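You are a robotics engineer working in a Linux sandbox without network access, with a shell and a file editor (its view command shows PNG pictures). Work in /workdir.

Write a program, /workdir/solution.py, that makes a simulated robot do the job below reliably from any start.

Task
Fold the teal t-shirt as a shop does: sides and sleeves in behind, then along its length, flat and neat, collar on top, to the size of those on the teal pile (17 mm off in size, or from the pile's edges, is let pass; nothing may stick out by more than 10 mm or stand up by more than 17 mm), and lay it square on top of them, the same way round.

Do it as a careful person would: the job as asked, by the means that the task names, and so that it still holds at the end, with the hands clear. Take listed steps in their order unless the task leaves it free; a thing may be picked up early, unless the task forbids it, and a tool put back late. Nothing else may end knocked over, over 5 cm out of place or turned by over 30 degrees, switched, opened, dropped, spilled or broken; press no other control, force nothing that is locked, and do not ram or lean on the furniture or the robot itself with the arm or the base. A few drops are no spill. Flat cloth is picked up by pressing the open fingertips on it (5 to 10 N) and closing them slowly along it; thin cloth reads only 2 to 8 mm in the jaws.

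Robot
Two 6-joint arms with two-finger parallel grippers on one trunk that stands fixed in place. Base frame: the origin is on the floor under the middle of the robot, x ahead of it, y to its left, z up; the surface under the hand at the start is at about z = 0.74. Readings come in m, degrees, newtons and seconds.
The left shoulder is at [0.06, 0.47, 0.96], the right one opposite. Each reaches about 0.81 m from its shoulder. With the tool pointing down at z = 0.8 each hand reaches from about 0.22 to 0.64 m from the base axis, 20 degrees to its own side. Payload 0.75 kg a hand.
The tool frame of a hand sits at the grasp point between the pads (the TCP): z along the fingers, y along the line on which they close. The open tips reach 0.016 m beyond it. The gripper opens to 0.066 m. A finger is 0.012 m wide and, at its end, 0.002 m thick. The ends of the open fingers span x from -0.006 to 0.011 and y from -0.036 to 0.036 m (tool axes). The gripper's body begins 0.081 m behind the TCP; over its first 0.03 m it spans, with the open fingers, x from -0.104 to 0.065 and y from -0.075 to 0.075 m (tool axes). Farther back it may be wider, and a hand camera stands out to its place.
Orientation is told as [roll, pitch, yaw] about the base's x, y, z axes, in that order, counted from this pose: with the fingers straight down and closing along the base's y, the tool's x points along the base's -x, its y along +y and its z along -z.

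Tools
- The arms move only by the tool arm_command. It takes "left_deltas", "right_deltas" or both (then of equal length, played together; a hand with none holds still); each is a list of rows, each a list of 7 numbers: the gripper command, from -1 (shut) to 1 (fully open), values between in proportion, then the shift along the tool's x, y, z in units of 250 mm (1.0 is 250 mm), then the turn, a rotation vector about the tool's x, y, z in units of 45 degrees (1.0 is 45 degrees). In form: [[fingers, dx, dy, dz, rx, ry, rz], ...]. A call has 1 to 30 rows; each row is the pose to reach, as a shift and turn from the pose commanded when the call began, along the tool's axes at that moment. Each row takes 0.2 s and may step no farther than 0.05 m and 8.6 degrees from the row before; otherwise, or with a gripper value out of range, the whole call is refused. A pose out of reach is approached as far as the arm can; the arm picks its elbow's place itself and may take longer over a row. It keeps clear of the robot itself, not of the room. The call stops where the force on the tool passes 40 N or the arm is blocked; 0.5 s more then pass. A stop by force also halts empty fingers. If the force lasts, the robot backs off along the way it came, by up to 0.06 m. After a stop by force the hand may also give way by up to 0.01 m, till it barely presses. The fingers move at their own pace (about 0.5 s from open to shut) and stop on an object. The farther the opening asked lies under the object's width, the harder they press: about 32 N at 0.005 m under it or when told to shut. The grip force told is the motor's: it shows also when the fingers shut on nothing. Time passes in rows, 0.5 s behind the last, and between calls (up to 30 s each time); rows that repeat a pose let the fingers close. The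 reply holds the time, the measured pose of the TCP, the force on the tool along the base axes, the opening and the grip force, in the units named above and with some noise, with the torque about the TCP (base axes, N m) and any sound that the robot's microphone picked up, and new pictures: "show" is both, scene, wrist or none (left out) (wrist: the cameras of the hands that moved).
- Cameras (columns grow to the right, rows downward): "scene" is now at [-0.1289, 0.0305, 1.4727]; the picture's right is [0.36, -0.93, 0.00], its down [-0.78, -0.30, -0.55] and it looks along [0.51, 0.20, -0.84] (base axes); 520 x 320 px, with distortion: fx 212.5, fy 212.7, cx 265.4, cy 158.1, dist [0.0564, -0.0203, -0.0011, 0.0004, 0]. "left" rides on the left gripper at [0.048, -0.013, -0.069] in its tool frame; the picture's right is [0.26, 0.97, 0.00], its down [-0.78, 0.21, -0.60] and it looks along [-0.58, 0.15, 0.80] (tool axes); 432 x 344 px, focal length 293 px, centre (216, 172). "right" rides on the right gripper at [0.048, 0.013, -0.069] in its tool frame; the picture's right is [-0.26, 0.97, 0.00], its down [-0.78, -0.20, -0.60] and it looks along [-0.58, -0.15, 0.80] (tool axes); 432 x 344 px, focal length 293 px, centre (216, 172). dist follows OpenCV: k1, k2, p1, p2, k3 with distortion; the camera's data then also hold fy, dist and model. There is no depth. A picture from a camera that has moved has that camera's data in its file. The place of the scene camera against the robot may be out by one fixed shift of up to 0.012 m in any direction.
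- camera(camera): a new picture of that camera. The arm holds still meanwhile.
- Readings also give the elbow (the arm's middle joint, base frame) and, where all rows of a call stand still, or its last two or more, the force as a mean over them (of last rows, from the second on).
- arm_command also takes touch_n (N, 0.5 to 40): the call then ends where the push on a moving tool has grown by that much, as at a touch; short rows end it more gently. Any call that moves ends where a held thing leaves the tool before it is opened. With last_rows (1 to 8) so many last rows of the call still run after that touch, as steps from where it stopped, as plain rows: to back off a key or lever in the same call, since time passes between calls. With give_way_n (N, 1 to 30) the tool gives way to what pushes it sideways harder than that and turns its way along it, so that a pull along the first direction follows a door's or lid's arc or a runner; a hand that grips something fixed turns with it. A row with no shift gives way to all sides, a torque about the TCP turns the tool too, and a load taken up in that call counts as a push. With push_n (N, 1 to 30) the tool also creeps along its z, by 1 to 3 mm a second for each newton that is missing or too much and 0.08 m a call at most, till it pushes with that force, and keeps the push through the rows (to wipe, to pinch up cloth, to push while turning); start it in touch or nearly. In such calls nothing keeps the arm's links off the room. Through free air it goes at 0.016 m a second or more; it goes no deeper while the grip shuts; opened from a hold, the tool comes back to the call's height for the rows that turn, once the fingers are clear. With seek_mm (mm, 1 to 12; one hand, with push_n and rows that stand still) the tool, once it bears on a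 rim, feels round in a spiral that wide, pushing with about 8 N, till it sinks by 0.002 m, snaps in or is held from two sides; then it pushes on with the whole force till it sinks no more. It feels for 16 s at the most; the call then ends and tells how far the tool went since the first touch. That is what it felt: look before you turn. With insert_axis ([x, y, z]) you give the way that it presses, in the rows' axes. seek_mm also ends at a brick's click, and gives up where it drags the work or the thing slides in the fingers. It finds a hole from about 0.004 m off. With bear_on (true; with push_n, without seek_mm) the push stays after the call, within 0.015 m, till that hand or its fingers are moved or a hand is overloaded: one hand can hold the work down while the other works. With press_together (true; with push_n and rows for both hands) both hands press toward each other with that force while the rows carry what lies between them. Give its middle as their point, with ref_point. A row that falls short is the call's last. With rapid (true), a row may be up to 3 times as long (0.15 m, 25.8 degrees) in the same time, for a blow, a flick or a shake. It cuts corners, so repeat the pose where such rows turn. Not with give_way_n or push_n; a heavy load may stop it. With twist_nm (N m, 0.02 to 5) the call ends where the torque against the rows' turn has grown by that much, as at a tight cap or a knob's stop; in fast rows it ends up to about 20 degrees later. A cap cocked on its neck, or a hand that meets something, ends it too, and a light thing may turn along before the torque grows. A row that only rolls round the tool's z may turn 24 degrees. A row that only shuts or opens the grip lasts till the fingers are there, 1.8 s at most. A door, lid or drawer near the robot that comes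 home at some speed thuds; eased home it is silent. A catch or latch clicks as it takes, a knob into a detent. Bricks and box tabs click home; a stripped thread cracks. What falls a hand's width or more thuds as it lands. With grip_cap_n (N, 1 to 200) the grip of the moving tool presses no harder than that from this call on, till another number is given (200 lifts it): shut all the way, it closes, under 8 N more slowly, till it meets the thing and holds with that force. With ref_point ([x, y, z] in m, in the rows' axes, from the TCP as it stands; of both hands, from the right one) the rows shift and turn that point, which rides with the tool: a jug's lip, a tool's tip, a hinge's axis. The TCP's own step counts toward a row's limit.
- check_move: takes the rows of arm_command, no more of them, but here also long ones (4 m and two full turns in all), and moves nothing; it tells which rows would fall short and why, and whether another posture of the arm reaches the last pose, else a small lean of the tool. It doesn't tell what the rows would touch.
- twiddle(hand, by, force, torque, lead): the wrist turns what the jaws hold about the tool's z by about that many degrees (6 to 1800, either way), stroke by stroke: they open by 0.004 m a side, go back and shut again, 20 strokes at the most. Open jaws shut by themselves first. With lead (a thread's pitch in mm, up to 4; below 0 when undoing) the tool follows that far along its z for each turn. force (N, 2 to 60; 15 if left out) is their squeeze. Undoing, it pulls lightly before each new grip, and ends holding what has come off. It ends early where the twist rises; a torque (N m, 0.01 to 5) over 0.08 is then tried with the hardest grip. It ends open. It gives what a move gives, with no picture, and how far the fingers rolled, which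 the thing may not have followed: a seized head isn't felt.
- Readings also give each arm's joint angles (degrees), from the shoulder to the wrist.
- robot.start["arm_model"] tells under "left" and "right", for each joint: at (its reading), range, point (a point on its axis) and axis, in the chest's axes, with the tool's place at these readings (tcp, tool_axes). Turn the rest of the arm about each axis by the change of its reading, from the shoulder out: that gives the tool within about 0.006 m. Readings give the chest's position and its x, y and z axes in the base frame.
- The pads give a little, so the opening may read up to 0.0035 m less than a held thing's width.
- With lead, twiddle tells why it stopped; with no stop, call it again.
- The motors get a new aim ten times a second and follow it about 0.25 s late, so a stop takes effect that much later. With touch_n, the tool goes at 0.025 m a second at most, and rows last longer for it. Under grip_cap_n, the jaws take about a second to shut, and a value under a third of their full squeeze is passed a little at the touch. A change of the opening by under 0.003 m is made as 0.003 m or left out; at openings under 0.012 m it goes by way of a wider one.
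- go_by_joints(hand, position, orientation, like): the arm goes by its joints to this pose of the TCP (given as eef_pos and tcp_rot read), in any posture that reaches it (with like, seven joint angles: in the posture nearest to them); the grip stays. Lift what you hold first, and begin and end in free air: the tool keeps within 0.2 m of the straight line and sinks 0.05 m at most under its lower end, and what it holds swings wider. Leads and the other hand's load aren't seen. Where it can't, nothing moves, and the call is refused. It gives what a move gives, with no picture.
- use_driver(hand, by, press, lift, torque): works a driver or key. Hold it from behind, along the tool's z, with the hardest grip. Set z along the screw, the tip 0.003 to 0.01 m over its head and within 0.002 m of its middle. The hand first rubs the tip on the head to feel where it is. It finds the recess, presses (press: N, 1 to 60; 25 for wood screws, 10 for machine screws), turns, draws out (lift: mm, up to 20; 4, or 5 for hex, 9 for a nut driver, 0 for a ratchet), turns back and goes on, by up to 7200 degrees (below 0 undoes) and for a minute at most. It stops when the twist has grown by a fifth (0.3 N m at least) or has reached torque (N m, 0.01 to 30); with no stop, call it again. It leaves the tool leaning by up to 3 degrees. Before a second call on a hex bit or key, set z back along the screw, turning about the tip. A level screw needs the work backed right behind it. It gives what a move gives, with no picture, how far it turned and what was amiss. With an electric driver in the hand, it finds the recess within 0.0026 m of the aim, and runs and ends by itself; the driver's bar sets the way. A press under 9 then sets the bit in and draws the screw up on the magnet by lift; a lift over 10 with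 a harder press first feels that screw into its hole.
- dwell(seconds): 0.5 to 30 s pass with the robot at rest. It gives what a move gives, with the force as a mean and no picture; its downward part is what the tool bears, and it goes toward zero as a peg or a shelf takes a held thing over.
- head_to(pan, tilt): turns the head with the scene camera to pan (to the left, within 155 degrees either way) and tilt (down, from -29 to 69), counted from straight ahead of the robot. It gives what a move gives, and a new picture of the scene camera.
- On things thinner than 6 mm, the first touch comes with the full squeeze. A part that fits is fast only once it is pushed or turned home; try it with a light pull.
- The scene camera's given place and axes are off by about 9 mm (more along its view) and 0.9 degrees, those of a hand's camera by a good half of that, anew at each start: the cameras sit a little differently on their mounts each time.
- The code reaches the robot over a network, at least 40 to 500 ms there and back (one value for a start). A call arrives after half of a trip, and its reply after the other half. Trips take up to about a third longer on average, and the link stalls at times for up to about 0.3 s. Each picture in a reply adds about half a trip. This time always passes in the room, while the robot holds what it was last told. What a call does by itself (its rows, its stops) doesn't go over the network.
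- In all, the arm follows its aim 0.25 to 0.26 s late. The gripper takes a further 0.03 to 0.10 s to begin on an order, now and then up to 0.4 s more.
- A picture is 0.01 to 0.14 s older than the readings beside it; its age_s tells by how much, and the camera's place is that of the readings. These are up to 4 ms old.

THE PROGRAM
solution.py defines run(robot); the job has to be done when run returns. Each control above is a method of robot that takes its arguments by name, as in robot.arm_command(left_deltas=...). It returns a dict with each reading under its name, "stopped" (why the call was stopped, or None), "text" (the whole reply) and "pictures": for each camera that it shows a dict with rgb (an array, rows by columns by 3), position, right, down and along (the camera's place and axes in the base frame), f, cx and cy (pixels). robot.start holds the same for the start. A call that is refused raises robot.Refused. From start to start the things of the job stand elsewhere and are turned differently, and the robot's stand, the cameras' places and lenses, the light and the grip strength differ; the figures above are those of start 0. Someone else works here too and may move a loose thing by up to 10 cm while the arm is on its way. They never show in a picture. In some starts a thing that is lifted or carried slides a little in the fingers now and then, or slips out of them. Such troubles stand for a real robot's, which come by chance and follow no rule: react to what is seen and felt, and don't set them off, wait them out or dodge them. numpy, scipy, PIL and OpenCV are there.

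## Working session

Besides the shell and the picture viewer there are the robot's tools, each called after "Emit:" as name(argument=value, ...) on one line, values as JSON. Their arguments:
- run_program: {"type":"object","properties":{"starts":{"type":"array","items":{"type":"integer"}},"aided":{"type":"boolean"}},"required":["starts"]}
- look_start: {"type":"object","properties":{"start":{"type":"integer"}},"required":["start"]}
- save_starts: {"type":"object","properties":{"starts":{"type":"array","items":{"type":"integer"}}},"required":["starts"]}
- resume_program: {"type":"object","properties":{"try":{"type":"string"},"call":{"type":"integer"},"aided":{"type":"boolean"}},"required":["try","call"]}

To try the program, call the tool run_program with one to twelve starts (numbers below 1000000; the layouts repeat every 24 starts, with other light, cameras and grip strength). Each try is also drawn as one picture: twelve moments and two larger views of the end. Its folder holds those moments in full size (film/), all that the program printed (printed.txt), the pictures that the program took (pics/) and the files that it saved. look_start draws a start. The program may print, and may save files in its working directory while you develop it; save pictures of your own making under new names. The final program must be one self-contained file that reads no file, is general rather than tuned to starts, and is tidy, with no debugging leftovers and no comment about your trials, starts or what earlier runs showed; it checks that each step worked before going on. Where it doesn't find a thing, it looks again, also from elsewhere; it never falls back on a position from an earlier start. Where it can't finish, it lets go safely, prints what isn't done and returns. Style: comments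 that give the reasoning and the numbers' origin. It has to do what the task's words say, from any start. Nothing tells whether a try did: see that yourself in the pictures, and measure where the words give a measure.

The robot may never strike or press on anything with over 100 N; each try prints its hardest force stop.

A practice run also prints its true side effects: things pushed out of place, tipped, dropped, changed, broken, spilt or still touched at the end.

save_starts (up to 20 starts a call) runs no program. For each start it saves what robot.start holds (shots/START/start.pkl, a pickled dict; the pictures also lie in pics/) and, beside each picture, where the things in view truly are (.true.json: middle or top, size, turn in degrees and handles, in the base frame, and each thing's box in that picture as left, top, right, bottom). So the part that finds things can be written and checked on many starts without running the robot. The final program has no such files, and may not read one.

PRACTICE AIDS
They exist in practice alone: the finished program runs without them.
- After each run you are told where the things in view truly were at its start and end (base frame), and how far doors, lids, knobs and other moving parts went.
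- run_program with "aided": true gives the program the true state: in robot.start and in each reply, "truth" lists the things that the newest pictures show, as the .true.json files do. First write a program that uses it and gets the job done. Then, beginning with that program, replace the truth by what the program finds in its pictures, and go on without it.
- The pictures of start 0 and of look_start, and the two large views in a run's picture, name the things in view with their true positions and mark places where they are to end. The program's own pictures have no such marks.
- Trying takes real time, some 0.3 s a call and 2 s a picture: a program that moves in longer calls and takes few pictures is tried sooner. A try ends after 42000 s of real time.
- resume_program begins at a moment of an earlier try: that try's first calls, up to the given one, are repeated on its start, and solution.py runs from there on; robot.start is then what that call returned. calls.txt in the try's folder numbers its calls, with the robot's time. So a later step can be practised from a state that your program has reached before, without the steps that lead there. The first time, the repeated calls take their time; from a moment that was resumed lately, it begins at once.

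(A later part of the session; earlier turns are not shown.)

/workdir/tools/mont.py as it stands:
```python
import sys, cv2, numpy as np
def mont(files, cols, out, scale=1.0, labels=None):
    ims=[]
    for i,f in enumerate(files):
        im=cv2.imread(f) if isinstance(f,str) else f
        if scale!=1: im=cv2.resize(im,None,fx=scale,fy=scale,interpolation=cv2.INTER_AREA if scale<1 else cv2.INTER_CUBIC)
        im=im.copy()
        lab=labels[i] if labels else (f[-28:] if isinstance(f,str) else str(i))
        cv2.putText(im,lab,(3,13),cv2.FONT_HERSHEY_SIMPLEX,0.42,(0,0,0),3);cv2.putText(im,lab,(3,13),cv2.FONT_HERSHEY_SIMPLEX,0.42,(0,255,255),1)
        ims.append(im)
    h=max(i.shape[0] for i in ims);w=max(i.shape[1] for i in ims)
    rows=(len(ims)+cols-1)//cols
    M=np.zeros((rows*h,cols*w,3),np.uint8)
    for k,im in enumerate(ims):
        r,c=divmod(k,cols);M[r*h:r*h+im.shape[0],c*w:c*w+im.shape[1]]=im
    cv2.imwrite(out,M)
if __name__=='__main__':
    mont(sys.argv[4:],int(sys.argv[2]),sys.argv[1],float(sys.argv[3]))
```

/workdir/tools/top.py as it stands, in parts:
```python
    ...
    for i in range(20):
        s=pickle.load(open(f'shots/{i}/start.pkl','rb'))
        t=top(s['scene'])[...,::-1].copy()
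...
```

View /workdir/v/m.png

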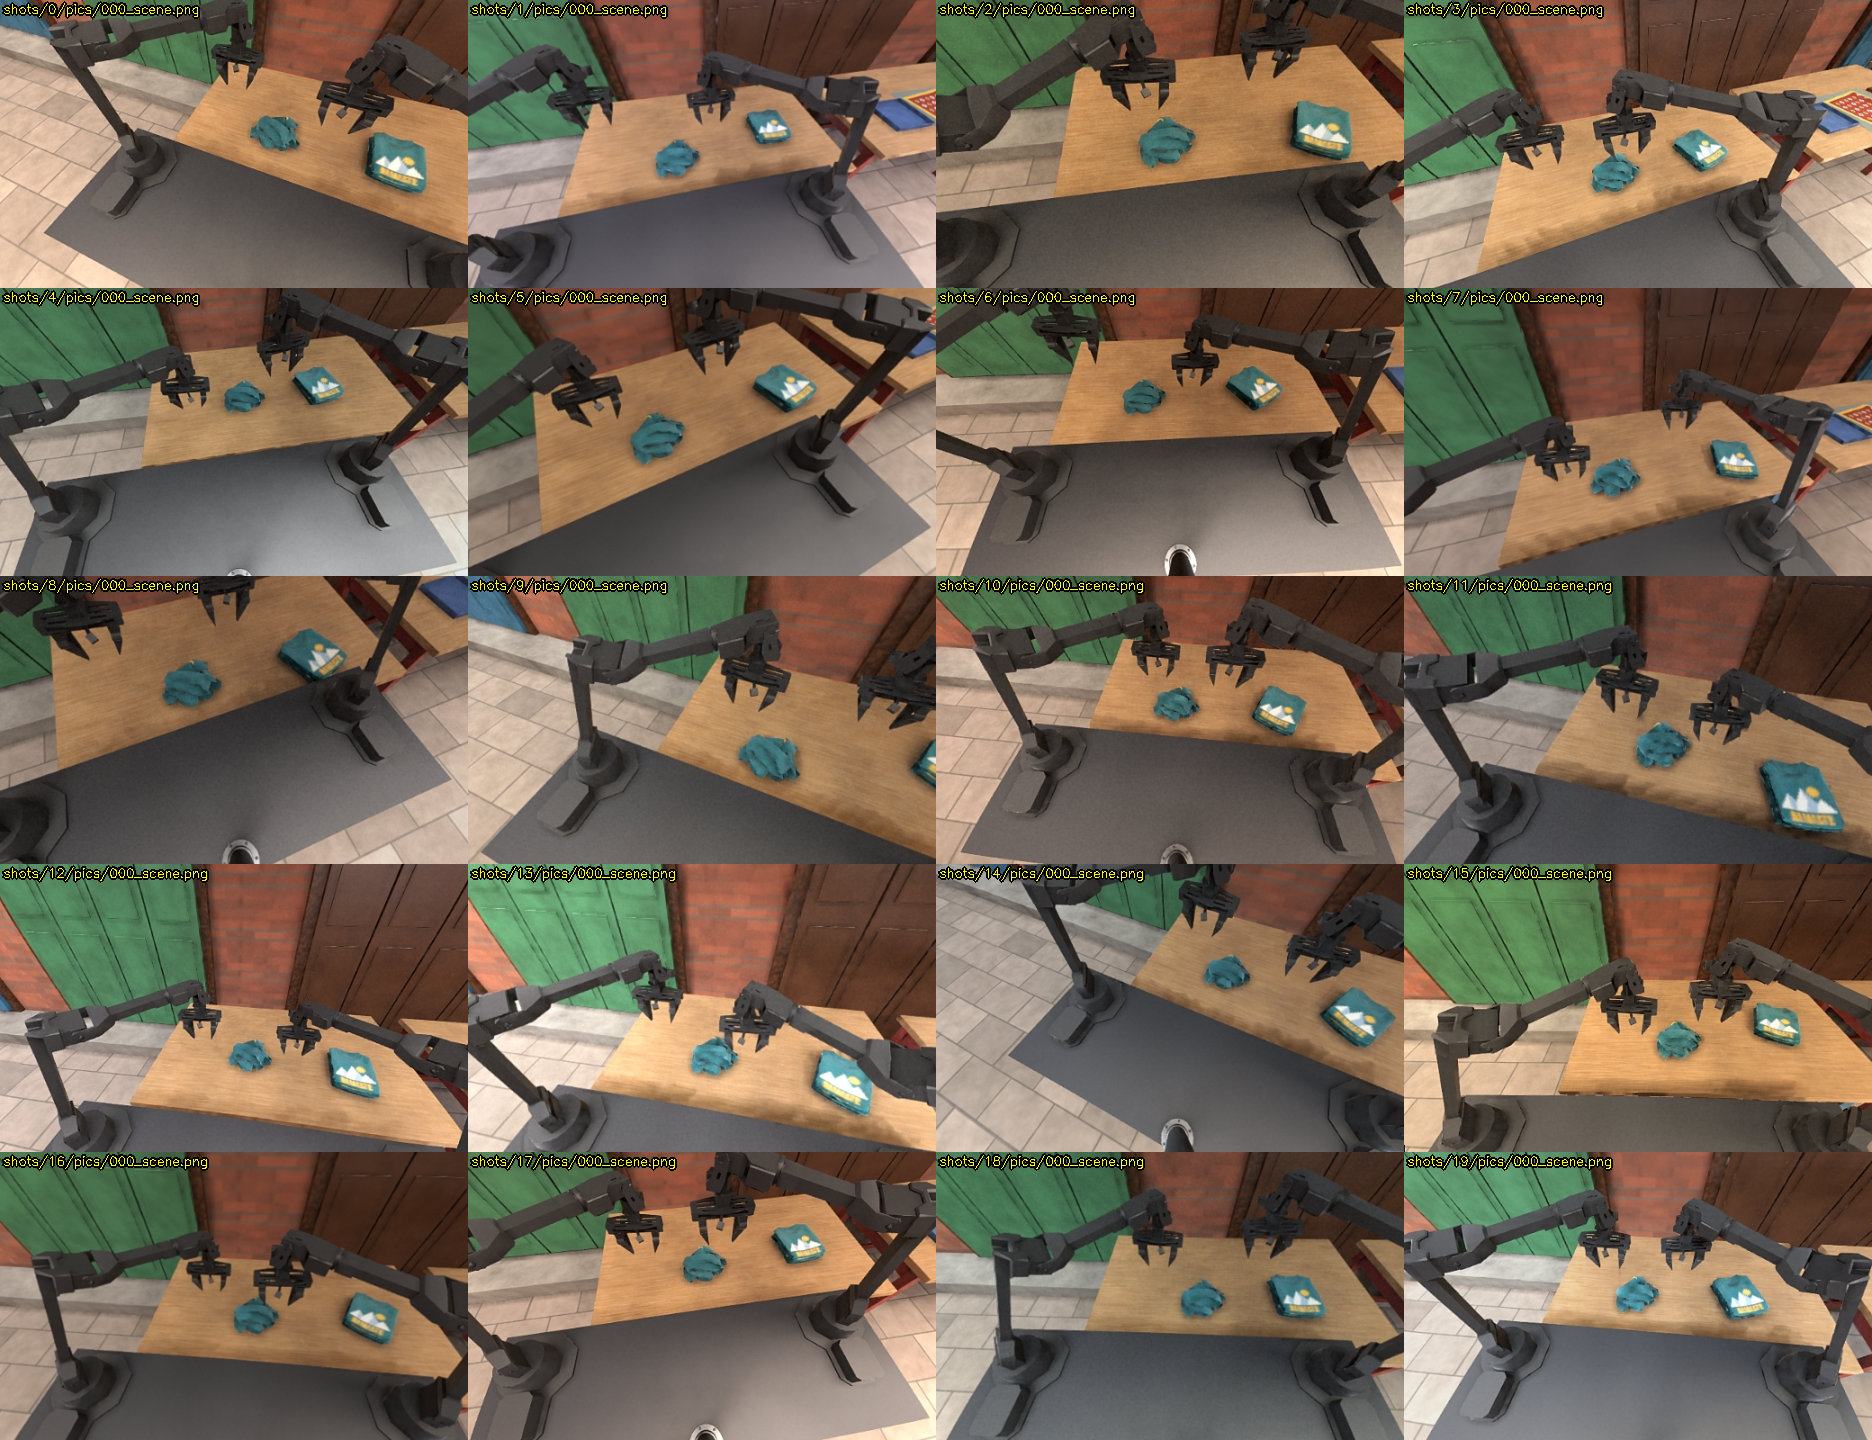

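```bash
cd /workdir; sed -i "s/s=pickle.load(open(f'shots\/{i}\/start.pkl','rb'))/s=pickle.load(open(f'shots\/{i}\/start.pkl','rb')); s.update(s['pictures'])/" tools/top.py; python3 tools/top.py; python3 -c "
import pkgutil; print([m.name for m in pkgutil.iter_modules() if 'site-packages' in str(m.module_finder)])"
```

```text
0 [-0.1289  0.0305  1.4727] 212.5 293.0 293.0 (344, 432, 3) (320, 520, 3) [21.4, 56.8] [0.0002, 0.0001, 0.9601]
1 [-0.1155 -0.0185  1.4836] 198.1 293.0 293.0 (344, 432, 3) (320, 520, 3) [-11.4, 49.7] [0.0001, 0.0001, 0.96]
2 [-0.1215 -0.0114  1.4753] 259.5 293.0 293.0 (344, 432, 3) (320, 520, 3) [-7.6, 55.1] [0.0001, -0.0, 0.9599]
3 [-0.1132 -0.0302  1.491 ] 212.7 293.0 293.0 (344, 432, 3) (320, 520, 3) [-17.9, 45.3] [-0.0, 0.0001, 0.96]
4 [-0.125  -0.0119  1.4717] 206.3 293.0 293.0 (344, 432, 3) (320, 520, 3) [-8.3, 57.4] [-0.0001, -0.0, 0.9599]
5 [-0.1284 -0.0375  1.4761] 255.2 293.0 293.0 (344, 432, 3) (320, 520, 3) [-25.5, 54.4] [-0.0001, -0.0, 0.96]
6 [-0.1305 -0.0036  1.4659] 194.6 293.0 293.0 (344, 432, 3) (320, 520, 3) [-2.7, 61.6] [-0.0, -0.0001, 0.96]
7 [-0.1064 -0.0281  1.5011] 213.1 293.0 293.0 (344, 432, 3) (320, 520, 3) [-15.6, 39.6] [0.0, -0.0001, 0.9602]
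8 [-0.1396 -0.028   1.4629] 245.3 293.0 293.0 (344, 432, 3) (320, 520, 3) [-22.5, 63.9] [0.0002, 0.0003, 0.9601]
9 [-0.12    0.0362  1.4849] 247.1 293.0 293.0 (344, 432, 3) (320, 520, 3) [22.6, 49.0] [0.0001, 0.0, 0.9601]
10 [-0.1254  0.0082  1.471 ] 199.7 293.0 293.0 (344, 432, 3) (320, 520, 3) [5.7, 58.0] [-0.0001, 0.0, 0.96]
11 [-0.1123  0.0235  1.4896] 258.1 293.0 293.0 (344, 432, 3) (320, 520, 3) [13.9, 46.2] [-0.0001, 0.0001, 0.96]
12 [-0.1003  0.0121  1.5073] 195.8 293.0 293.0 (344, 432, 3) (320, 520, 3) [6.5, 36.3] [-0.0, 0.0, 0.9599]
13 [-0.1038  0.0171  1.5014] 212.3 293.0 293.0 (344, 432, 3) (320, 520, 3) [9.4, 39.4] [0.0, -0.0001, 0.96]
14 [-0.1363  0.0346  1.4677] 200.1 293.0 293.0 (344, 432, 3) (320, 520, 3) [26.0, 60.3] [-0.0001, 0.0001, 0.96]
15 [-0.1053  0.0019  1.4961] 213.0 293.0 293.0 (344, 432, 3) (320, 520, 3) [1.0, 42.3] [-0.0, 0.0001, 0.96]
16 [-0.1108  0.0085  1.4881] 210.6 293.0 293.0 (344, 432, 3) (320, 520, 3) [5.0, 47.0] [0.0001, -0.0001, 0.96]
17 [-0.1264 -0.0124  1.4704] 210.5 293.0 293.0 (344, 432, 3) (320, 520, 3) [-8.7, 58.4] [0.0002, -0.0001, 0.96]
18 [-0.118   0.003   1.4783] 203.7 293.0 293.0 (344, 432, 3) (320, 520, 3) [1.9, 53.0] [-0.0003, 0.0, 0.96]
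19 [-0.1205  0.0072  1.4758] 200.2 293.0 293.0 (344, 432, 3) (320, 520, 3) [4.8, 54.7] [0.0001, 0.0001, 0.9599]
['OpenGL', 'PIL', 'absl', 'etils', 'fsspec', 'glfw', 'importlib_resources', 'mujoco', 'numpy', 'scipy', 'typing_extensions', 'zipp']
```

View /workdir/v/m.png

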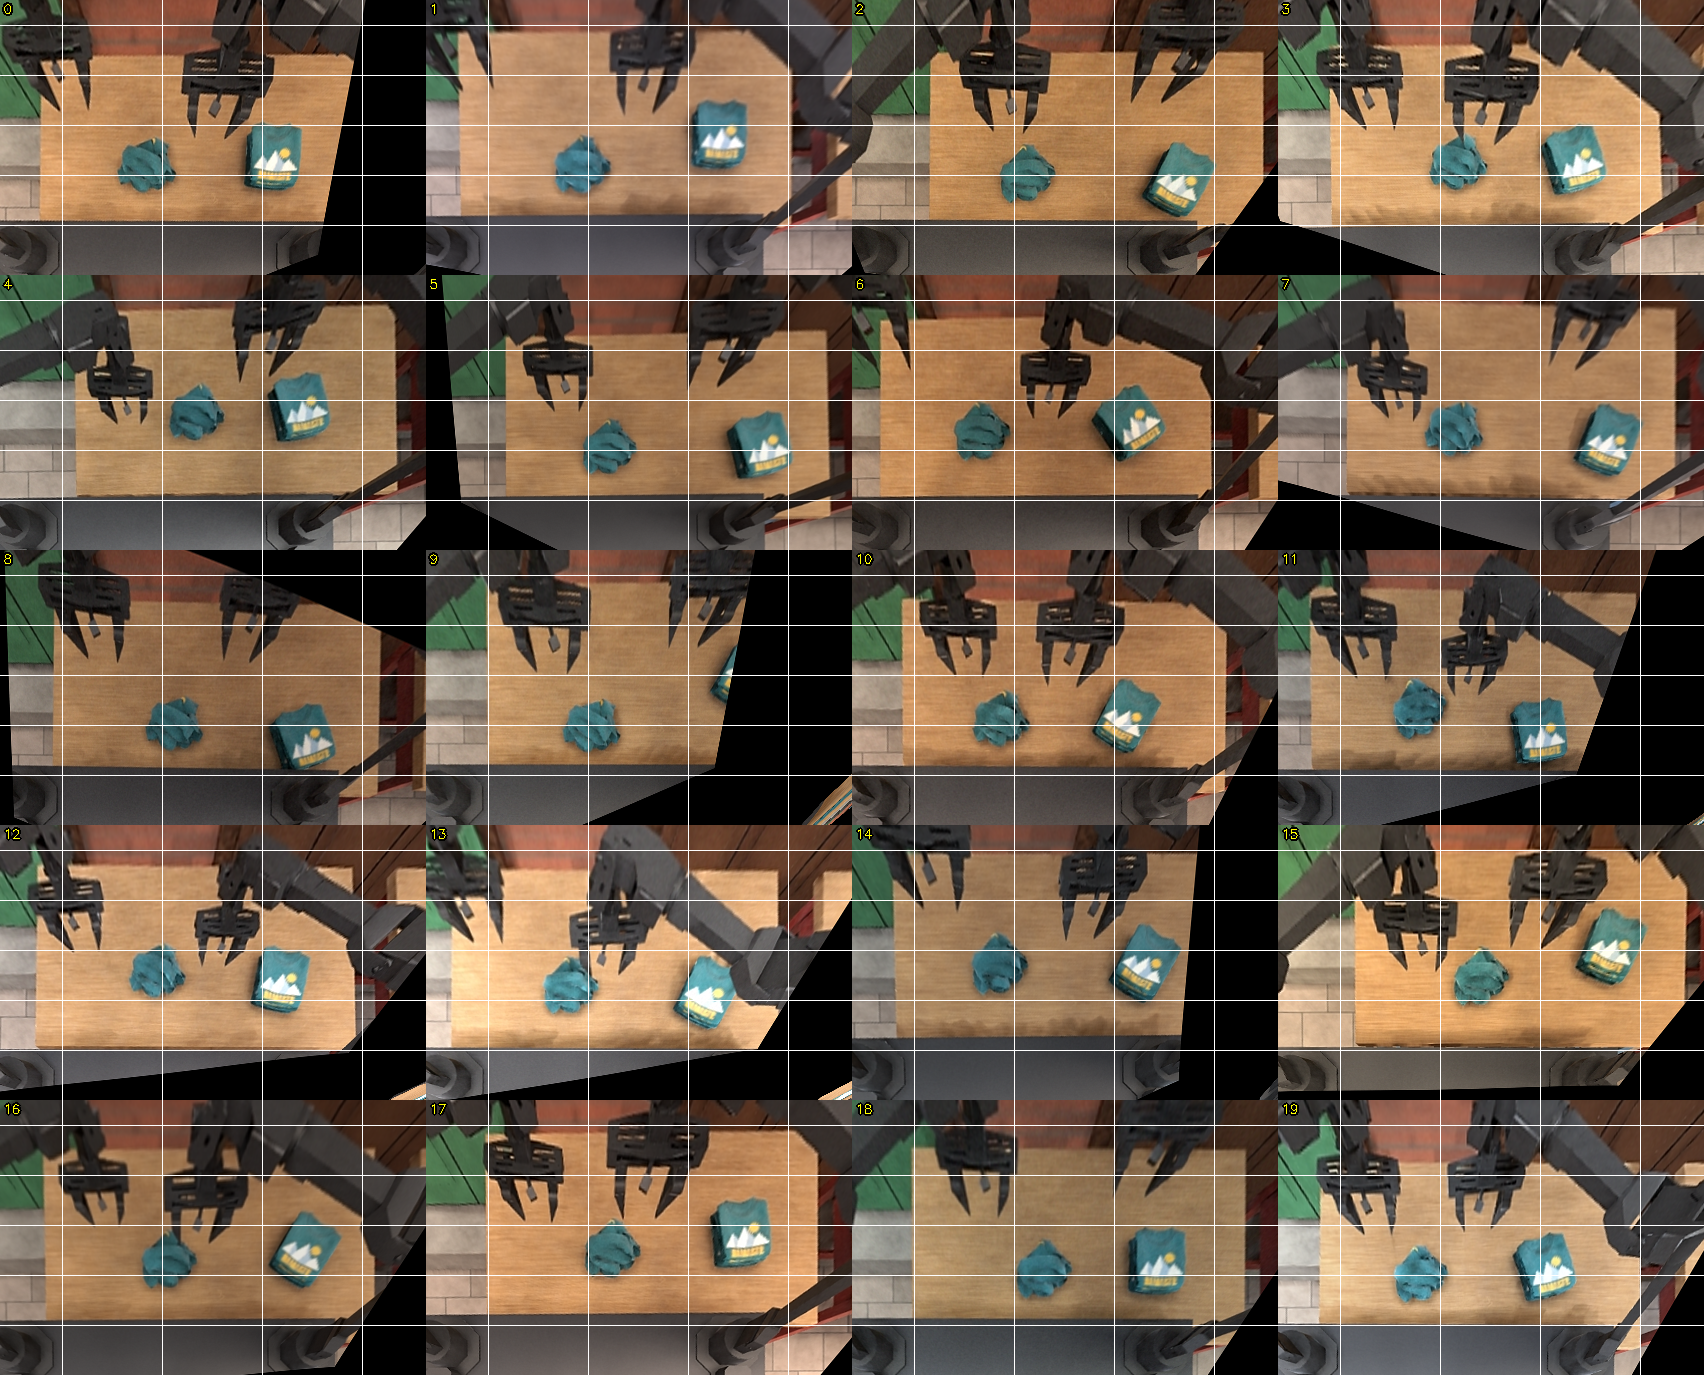

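```bash
cd /workdir; mkdir -p exp; cat > exp/lib0.py <<'E'
import time, math, pickle
import numpy as np, cv2
from scipy.spatial.transform import Rotation as Rot, Slerp
R0=np.diag([-1.,1.,-1.])
SH={'left':np.array([0.06,0.47,0.96]),'right':np.array([0.06,-0.47,0.96])}
def rot_of(rpy): return Rot.from_euler('xyz',rpy,degrees=True).as_matrix()@R0
def rpy_of(R): return Rot.from_matrix(R@R0).as_euler('xyz',degrees=True)
def ori(yaw=0,tilt=0,toward=0):
    a=math.radians(toward)
    return Rot.from_rotvec(np.array([math.sin(a),-math.cos(a),0])*math.radians(tilt)).as_matrix()@rot_of([0,0,yaw])
class Bot:
    def __init__(s,robot):
        s.r=robot; s.last=robot.start; s.g={h:(1.0 if robot.start[h+'_finger_gap']>0.02 else -1.0) for h in SH}; s.n=0; s.t0=time.time(); s.log=[]
    def pos(s,h): return np.array(s.last[h+'_eef_pos'])
    def rot(s,h): return rot_of(s.last[h+'_tcp_rot'])
    def note(s,r,tag=''):
        if 'left_eef_pos' in r: s.last=r
        s.n+=1
        s.log.append((tag,{k:v for k,v in r.items() if k!='text'}))
        print(f"[{s.n}] {tag} t={r.get('time_s')} real={time.time()-s.t0:.0f} stop={r.get('stopped')}")
        for h in SH:
            if h+'_eef_pos' in r and (h in tag or 'both' in tag): print('    ',h,r[h+'_eef_pos'],r[h+'_tcp_rot'],'F',r[h+'_contact_force'],'gap',r[h+'_finger_gap'],r[h+'_finger_force'])
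        return r
    def path(s,way,step=0.04,turn=7.5,hold=0,tag='',**kw):
        """way: {hand:[(p,R,g),...]} equal lengths"""
        hs=list(way); cur={h:(s.pos(h),s.rot(h),s.g[h]) for h in hs}; base=dict(cur); rows={h:[] for h in hs}
        for k in range(len(way[hs[0]])):
            tg={}
            for h in hs:
                w=list(way[h][k])+[None,None]
                tg[h]=(cur[h][0] if w[0] is None else np.array(w[0],float),cur[h][1] if w[1] is None else w[1],cur[h][2] if w[2] is None else w[2])
            n=max(1,max(math.ceil(max(np.linalg.norm(tg[h][0]-cur[h][0])/step,np.degrees(Rot.from_matrix(cur[h][1].T@tg[h][1]).magnitude())/turn)) for h in hs))
            for h in hs:
                rv=Rot.from_matrix(cur[h][1].T@tg[h][1]).as_rotvec()
                for i in range(1,n+1):
                    u=i/n
                    rows[h].append((cur[h][0]+(tg[h][0]-cur[h][0])*u,cur[h][1]@Rot.from_rotvec(rv*u).as_matrix(),cur[h][2]+(tg[h][2]-cur[h][2])*u))
            cur=tg
        for h in hs: rows[h]+=[rows[h][-1]]*hold
        N=len(rows[hs[0]])
        for a in range(0,N,30):
            args={}
            for h in hs:
                p0,Rb,_=base[h]
                args[h+'_deltas']=[[float(g)]+list(map(float,Rb.T@(p-p0)/0.25))+list(map(float,np.degrees(Rot.from_matrix(Rb.T@R).as_rotvec())/45)) for p,R,g in rows[h][a:a+30]]
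                base[h]=rows[h][a:a+30][-1]; s.g[h]=base[h][2]
            k2=dict(kw)
            if a+30<N: k2.pop('show',None)
            r=s.note(s.r.arm_command(**args,**k2),tag+' '+(hs[0] if len(hs)==1 else 'both'))
            if r['stopped']: break
        return r
    def go(s,h,p=None,R=None,g=None,**kw): return s.path({h:[(p,R,g)]},**kw)
    def cam(s,c): return s.note(s.r.camera(camera=c),'cam_'+c[0])
    def head(s,pan,tilt): return s.note(s.r.head_to(pan=pan,tilt=tilt),'head')
    def save(s): pickle.dump(s.log,open('log.pkl','wb'))
def shirt(r):
    t=r.get('truth'); t=t['things'] if isinstance(t,dict) else t
    return [x for x in t if x['name']=='teal t-shirt'][0]
E
cat > exp/e1.py <<'E'
def run(robot):
    b=Bot(robot); print(robot.start['truth'])
    sh=shirt(robot.start); c=np.array(sh['centre'])
    r=b.head(-5,52); print(r['text'])
    r=b.path({'left':[([0.3,0.4,1.0],ori(0))],'right':[([c[0]-0.03,c[1],0.9],ori(0,20,180+0))]},show='both'); print(r['text'])
    r=b.go('right',[0.42,-0.39,0.92],ori(0,20,180),show='wrist')
    r=b.go('right',[0.5,0.02,0.85],ori(45,20,45),show='both')
    r=b.go('right',[0.5,0.02,0.745],touch_n=8,show='both'); print(r['text'])
    r=b.path({'right':[(None,None,g) for g in np.linspace(0.8,-1,8)]},hold=2,push_n=6,show='both'); print(r['text'])
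    r=b.go('right',[0.5,0.0,0.9],show='both')
    r=b.go('right',[0.45,-0.05,1.25],ori(45,70,45),show='both'); print(r['text']); print(r['truth'])
    r=b.note(robot.dwell(seconds=2))
    r=b.head(-5,35)
    b.save()
E
cat exp/lib0.py exp/e1.py > solution.py
```

```text
(no output)
```

Emit:
run_program(starts=[0], aided=true)

```text
start 0: the program ran to its end; ended at 30 s after 10 calls; force stops 0; side effects: souvenir tee is still touched; picture: runs/003_start0/film.png
truly, at the start (base frame, m): teal t-shirt middle [0.423, 0.073, 0.768], its own corners (two of the hem, then the upper outer ends) [[0.37, 0.112, 0.742], [0.367, 0.02, 0.742], [0.386, -0.016, 0.741], [0.41, 0.166, 0.741]], the middle of its top edge [0.51, 0.02, 0.742], 21% lying open; folded teal t-shirt middle [0.45, -0.392, 0.792], turned -94.0 degrees
truly, at the end (base frame, m): teal t-shirt middle [0.471, -0.031, 1.075], its own corners (two of the hem, then the upper outer ends) [[0.483, -0.033, 0.86], [0.488, 0.001, 0.899], [0.413, -0.065, 1.061], [0.505, -0.075, 1.0]], the middle of its top edge [0.467, -0.05, 1.222], 10% lying open
, -3.7, 1.9] gap 0.0343 0.1
time_s: 19.1
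left_eef_pos: [0.3223, 0.3253, 1.0185]
left_tcp_rot: [0.2, 0.5, 0.1]
left_contact_force: [0.4, 0.1, -0.1]
left_mean force: [0.45, -0.16, 0.14]
left_torque: [0.01, 0.02, 0.03]
left_finger_gap: 0.066
left_finger_force: 0.1
left_joint angles: [28.8, -10.2, 0.0, 109.3, 0.1, 81.5, 28.9]
left_elbow: [0.0651, 0.4672, 1.2661]
right_eef_pos: [0.5068, 0.0296, 0.7658]
right_tcp_rot: [0.1, -21.3, 45.4]
right_contact_force: [-3.5, -3.7, 1.9]
right_mean force: [-3.22, -3.28, 2.04]
right_torque: [0.09, 0.06, 0.05]
right_finger_gap: 0.0343
right_finger_force: 0.1
right_joint angles: [48.5, 70.4, 0.0, 29.7, -1.2, 58.7, 3.4]
right_elbow: [0.2599, -0.2428, 1.0048]
right hand out of reach, approached as far as the arm can: row 4 (row 4: joint 2 at its end (1 is at the shoulder); short by 0.0 m and 0.0 degrees)
right joints allow a turn about the tool's z of: [170.0, -170.0]
chest position: [0.0002, 0.0001, 0.9601]
chest axes: [[1.0, 0.0, 0.0], [0.0, 1.0, 0.0], [0.0, 0.0, 1.0]]
head pan, tilt: [-5.0, 52.1]
[7]  right t=21.1 real=101 stop=None
     right [0.4991, 0.0019, 0.8819] [0.0, -20.3, 45.5] F [3.7, 3.3, -1.5] gap 0.0078 6.1
[8]  right t=24.3 real=136 stop=None
     right [0.4517, -0.0566, 1.2463] [-0.6, -68.7, 45.3] F [0.5, -0.5, -1.0] gap 0.0075 6.0
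time_s: 24.3
left_eef_pos: [0.3222, 0.3253, 1.0184]
left_tcp_rot: [0.2, 0.6, 0.1]
left_contact_force: [0.0, -0.3, -0.2]
left_torque: [0.04, 0.04, 0.0]
left_finger_gap: 0.066
left_finger_force: 0.0
left_joint angles: [28.8, -10.2, 0.0, 109.4, 0.1, 81.5, 28.9]
left_elbow: [0.0651, 0.4672, 1.2661]
right_eef_pos: [0.4517, -0.0566, 1.2463]
right_tcp_rot: [-0.6, -68.7, 45.3]
right_contact_force: [0.5, -0.5, -1.0]
right_torque: [-0.03, 0.0, 0.01]
right_finger_gap: 0.0075
right_finger_force: 6.0
right_joint angles: [47.5, 6.1, 0.0, 71.0, -4.6, 34.4, 4.6]
right_elbow: [0.1221, -0.4031, 1.2521]
right joints allow a turn about the tool's z of: [170.0, -180.0]
chest position: [0.0002, 0.0001, 0.9601]
chest axes: [[1.0, 0.0, 0.0], [0.0, 1.0, 0.0], [0.0, 0.0, 1.0]]
head pan, tilt: [-5.0, 52.1]
[{'name': 'teal t-shirt', 'centre': [0.465, -0.031, 1.072], 'corners': [[0.397, -0.061, 1.052], [0.503, -0.085, 1.065], [0.499, 0.015, 0.885], [0.416, 0.025, 0.915]], 'top_z': 1.248, 'own_corners': [[0.464, -0.034, 0.857], [0.467, 0.002, 0.895], [0.409, -0.069, 1.06], [0.503, -0.072, 0.995]], 'lies_open': 0.09, 'neck': [0.468, -0.05, 1.218]}]
[9]  t=27.5 real=166 stop=None
[10] head t=29.2 real=181 stop=None
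```

```bash
cd /workdir; ls -R runs/003_start0; cat runs/003_start0/calls.txt | cut -c1-250; grep -A1 '^\[[0-9]' runs/003_start0/printed.txt | cut -c1-200; python3 tools/mont.py v/m.png 4 0.9 runs/003_start0/pics/*.png
```

```text
runs/003_start0:
calls.txt
film
film.png
log.pkl
pics
printed.txt
solution.py

runs/003_start0/film:
00_0s.png
01_2s.png
02_3s.png
03_3s.png
04_10s.png
05_16s.png
06_19s.png
07_21s.png
08_24s.png
09_24s.png
10_29s.png
11_30s.png

runs/003_start0/pics:
000_left.json
000_left.png
000_right.json
000_right.png
000_scene.json
000_scene.png
001_scene.json
001_scene.png
002_left.json
002_left.png
002_right.json
002_right.png
002_scene.json
002_scene.png
003_right.json
003_right.png
004_right.json
004_right.png
004_scene.json
004_scene.png
005_right.json
005_right.png
005_scene.json
005_scene.png
006_right.json
006_right.png
006_scene.json
006_scene.png
007_right.json
007_right.png
007_scene.json
007_scene.png
008_right.json
008_right.png
008_scene.json
008_scene.png
010_scene.json
010_scene.png
1 1.5 s head_to
2 3.4 s arm_command
3 7.2 s arm_command
4 10.4 s arm_command
5 15.9 s arm_command
6 19.1 s arm_command
7 21.1 s arm_command
8 24.3 s arm_command
9 27.5 s dwell
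10 29.2 s head_to
[1] head t=1.5 real=1 stop=None
time_s: 1.5
--
[2]  both t=3.4 real=3 stop=None
     left [0.3236, 0.3244, 1.0198] [0.3, 0.6, 0.2] F [1.4, -1.3, 1.3] gap 0.066 0.1
--
[3]  right t=7.2 real=6 stop=None
     right [0.4195, -0.3884, 0.9185] [1.0, 20.0, -0.6] F [0.3, -1.3, 0.7] gap 0.066 0.1
[4]  right t=10.4 real=8 stop=None
     right [0.4913, 0.0154, 0.8422] [0.0, -18.7, 45.2] F [-2.6, -3.7, 0.2] gap 0.066 0.1
[5]  right t=15.9 real=43 stop=stopped in row 3 (right hand): the force on the tool changed by as much as was asked; the commanded pose now lies on the row's line, as far along as the tool got
     right [0.5061, 0.0272, 0.7676] [0.0, -20.8, 45.4] F [-2.4, -3.3, 0.7] gap 0.066 0.1
--
[6]  right t=19.1 real=77 stop=None
     right [0.5068, 0.0296, 0.7658] [0.1, -21.3, 45.4] F [-3.5, -3.7, 1.9] gap 0.0343 0.1
--
[7]  right t=21.1 real=101 stop=None
     right [0.4991, 0.0019, 0.8819] [0.0, -20.3, 45.5] F [3.7, 3.3, -1.5] gap 0.0078 6.1
[8]  right t=24.3 real=136 stop=None
     right [0.4517, -0.0566, 1.2463] [-0.6, -68.7, 45.3] F [0.5, -0.5, -1.0] gap 0.0075 6.0
--
[9]  t=27.5 real=166 stop=None
[10] head t=29.2 real=181 stop=None
```

View /workdir/v/m.png

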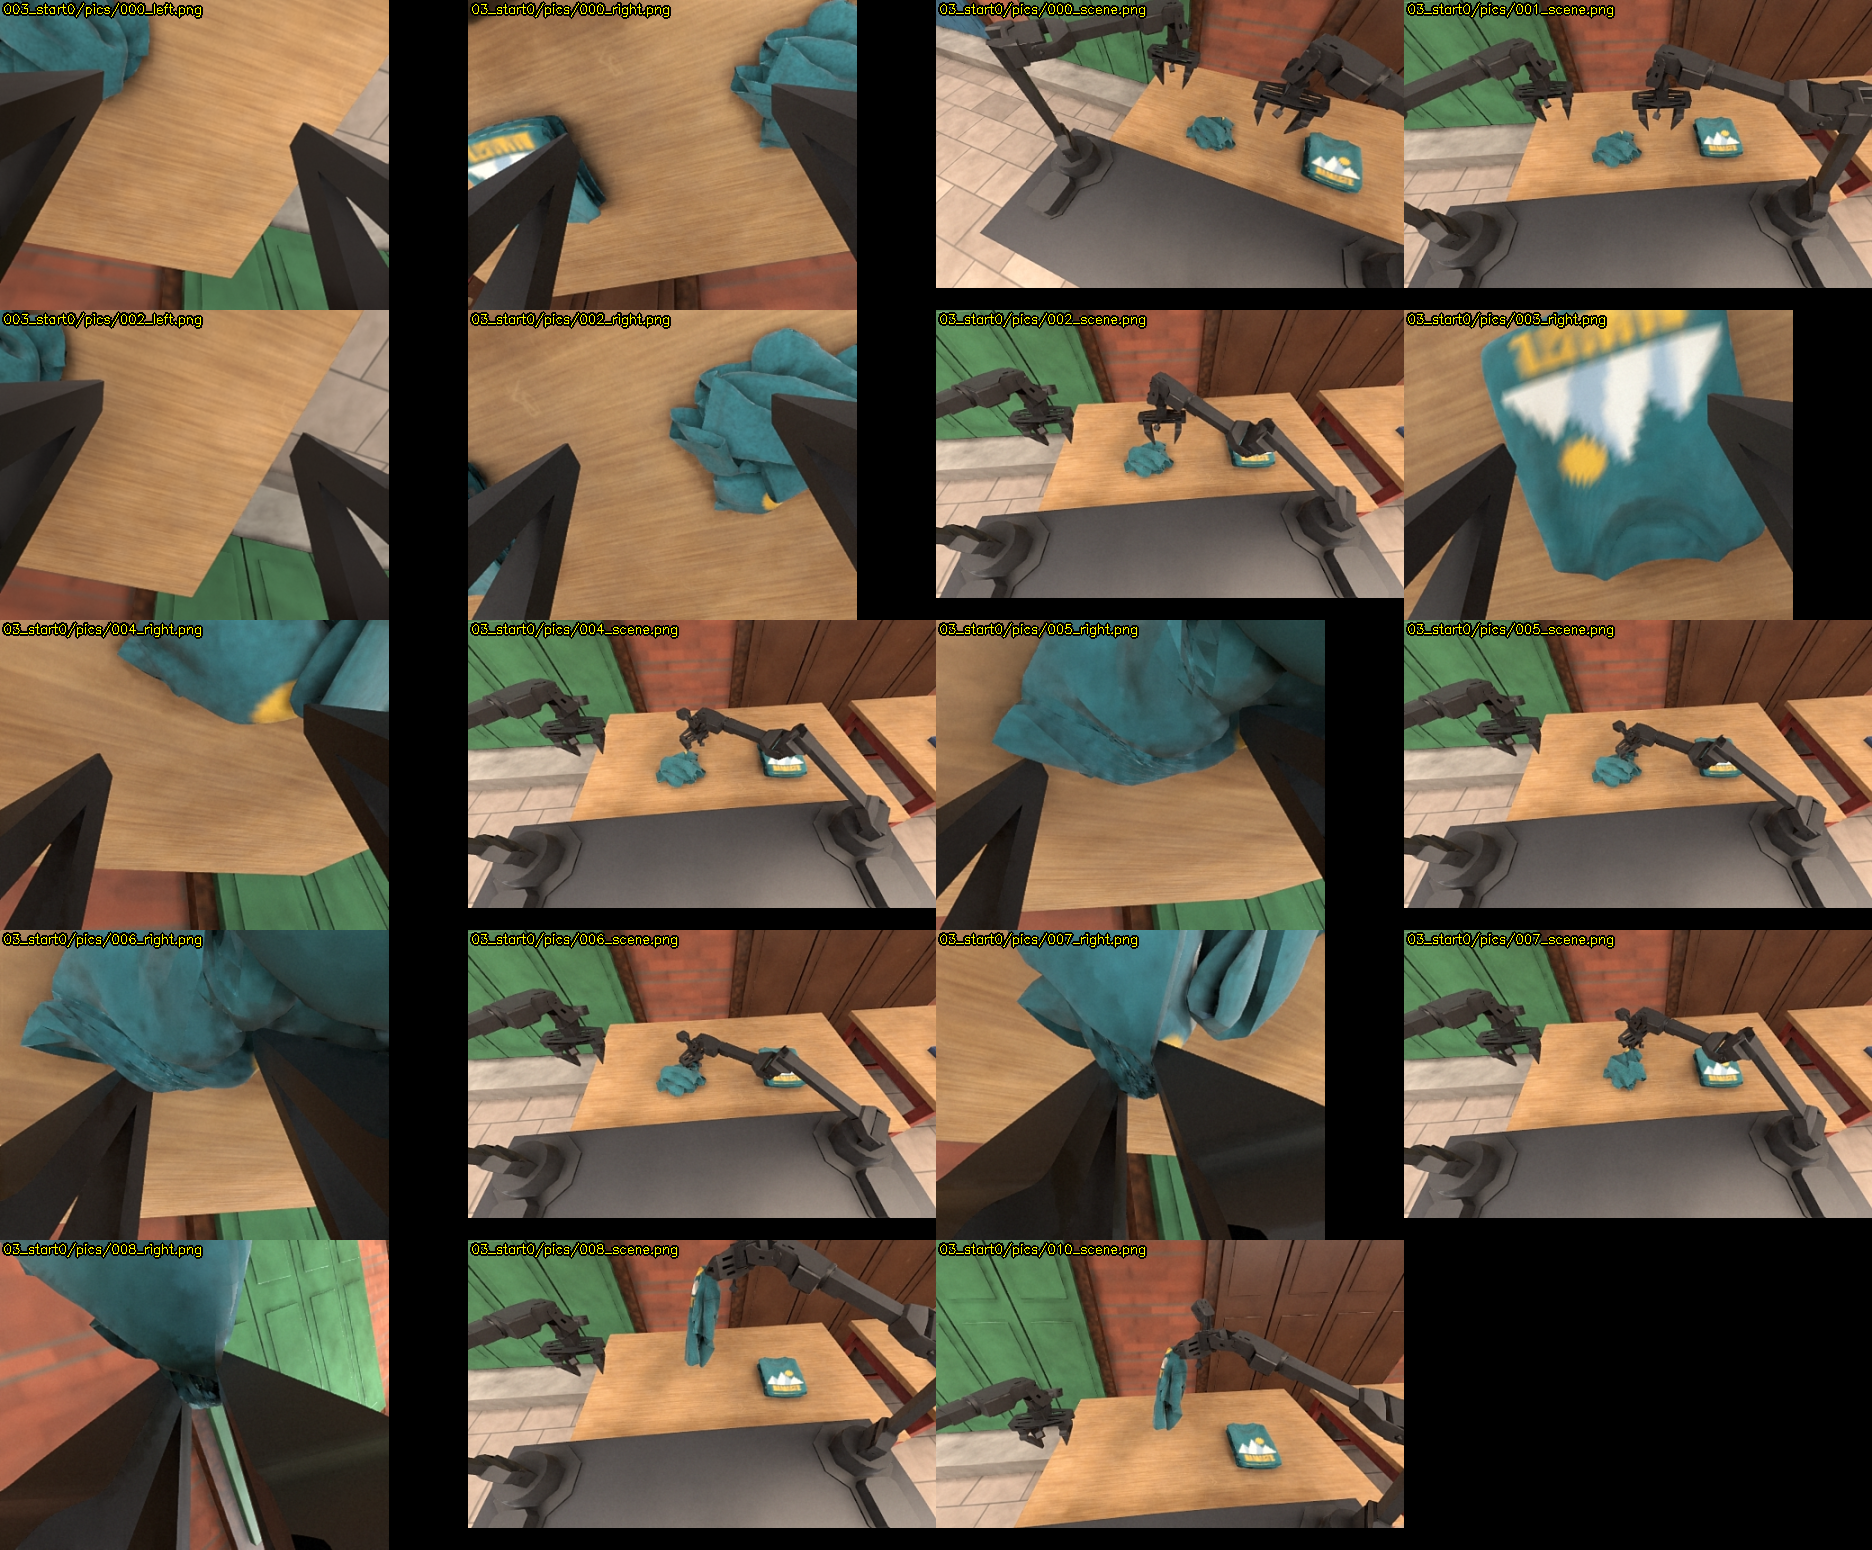

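View /workdir/runs/003_start0/film.png

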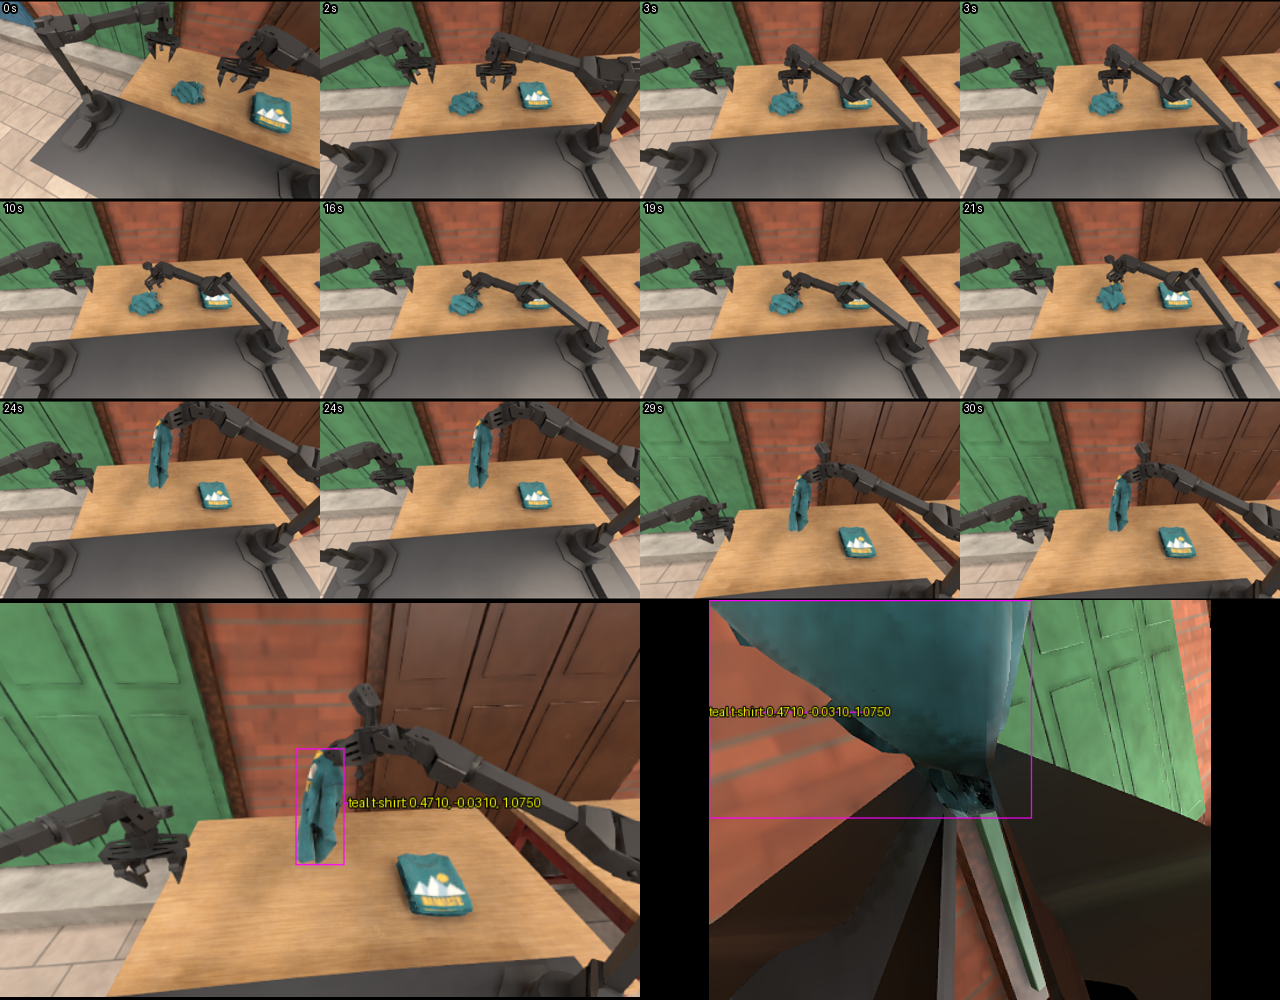

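```bash
cd /workdir; sed -n 20,50p runs/003_start0/printed.txt | cut -c1-300; python3 -c "import mujoco; print(mujoco.__version__)"
cat > exp/e2.py <<'E'
def run(robot):
    print('wall',time.time())
    b=Bot(robot)
    sh=shirt(robot.start); c=np.array(sh['centre'])
    b.path({'left':[([0.3,0.5,1.0],ori(0))],'right':[([0.3,-0.5,1.08],ori(0))]},step=0.03,hold=1)
    b.head(-10,50)
    # views of the heap
    for h,sg in (('right',-1),('left',1)):
        d=c[:2]-SH[h][:2]; az=math.degrees(math.atan2(d[1],d[0])); u=d/np.linalg.norm(d)
        for back,z,tilt in ((0.10,0.92,-15),(0.14,0.86,10)):
            p=np.r_[c[:2]-u*back,z]
            b.go(h,p,ori(az,tilt,az),hold=1,show='both')
        b.go(h,[0.3,0.5*sg,1.05],ori(0))
    print('wall',time.time())
    b.save()
E
cat exp/lib0.py exp/e2.py > solution.py
```

```text
chest position: [0.0002, 0.0001, 0.9601]
chest axes: [[1.0, 0.0, 0.0], [0.0, 1.0, 0.0], [0.0, 0.0, 1.0]]
head pan, tilt: [-5.0, 52.1]
[2]  both t=3.4 real=3 stop=None
     left [0.3236, 0.3244, 1.0198] [0.3, 0.6, 0.2] F [1.4, -1.3, 1.3] gap 0.066 0.1
     right [0.3372, 0.0004, 0.973] [-0.5, 10.9, 0.5] F [-1.7, -2.6, -0.6] gap 0.066 0.1
time_s: 3.4
left_eef_pos: [0.3236, 0.3244, 1.0198]
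left_tcp_rot: [0.3, 0.6, 0.2]
left_contact_force: [1.4, -1.3, 1.3]
left_torque: [0.04, 0.0, 0.0]
left_finger_gap: 0.066
left_finger_force: 0.1
left_joint angles: [28.9, -9.9, 0.0, 108.8, 0.1, 81.8, 29.0]
left_elbow: [0.066, 0.467, 1.266]
right_eef_pos: [0.3372, 0.0004, 0.973]
right_tcp_rot: [-0.5, 10.9, 0.5]
right_contact_force: [-1.7, -2.6, -0.6]
right_torque: [-0.02, -0.02, 0.03]
right_finger_gap: 0.066
right_finger_force: 0.1
right_joint angles: [56.3, 56.0, 0.0, 16.4, 9.5, 113.9, 59.1]
right_elbow: [0.216, -0.2349, 1.0779]
right hand out of reach, approached as far as the arm can: row 4 (row 4: the arm is stretched; short by 0.01 m and 1.0 degrees)
left joints allow a turn about the tool's z of: [200.0, -140.0]
right joints allow a turn about the tool's z of: [110.0, -230.0]
chest position: [0.0002, 0.0001, 0.9601]
chest axes: [[1.0, 0.0, 0.0], [0.0, 1.0, 0.0], [0.0, 0.0, 1.0]]
head pan, tilt: [-5.0, 52.1]
[3]  right t=7.2 real=6 stop=None
     right [0.4195, -0.3884, 0.9185] [1.0, 20.0, -0.6] F [0.3, -1.3, 0.7] gap 0.066 0.1
3.10.0
```

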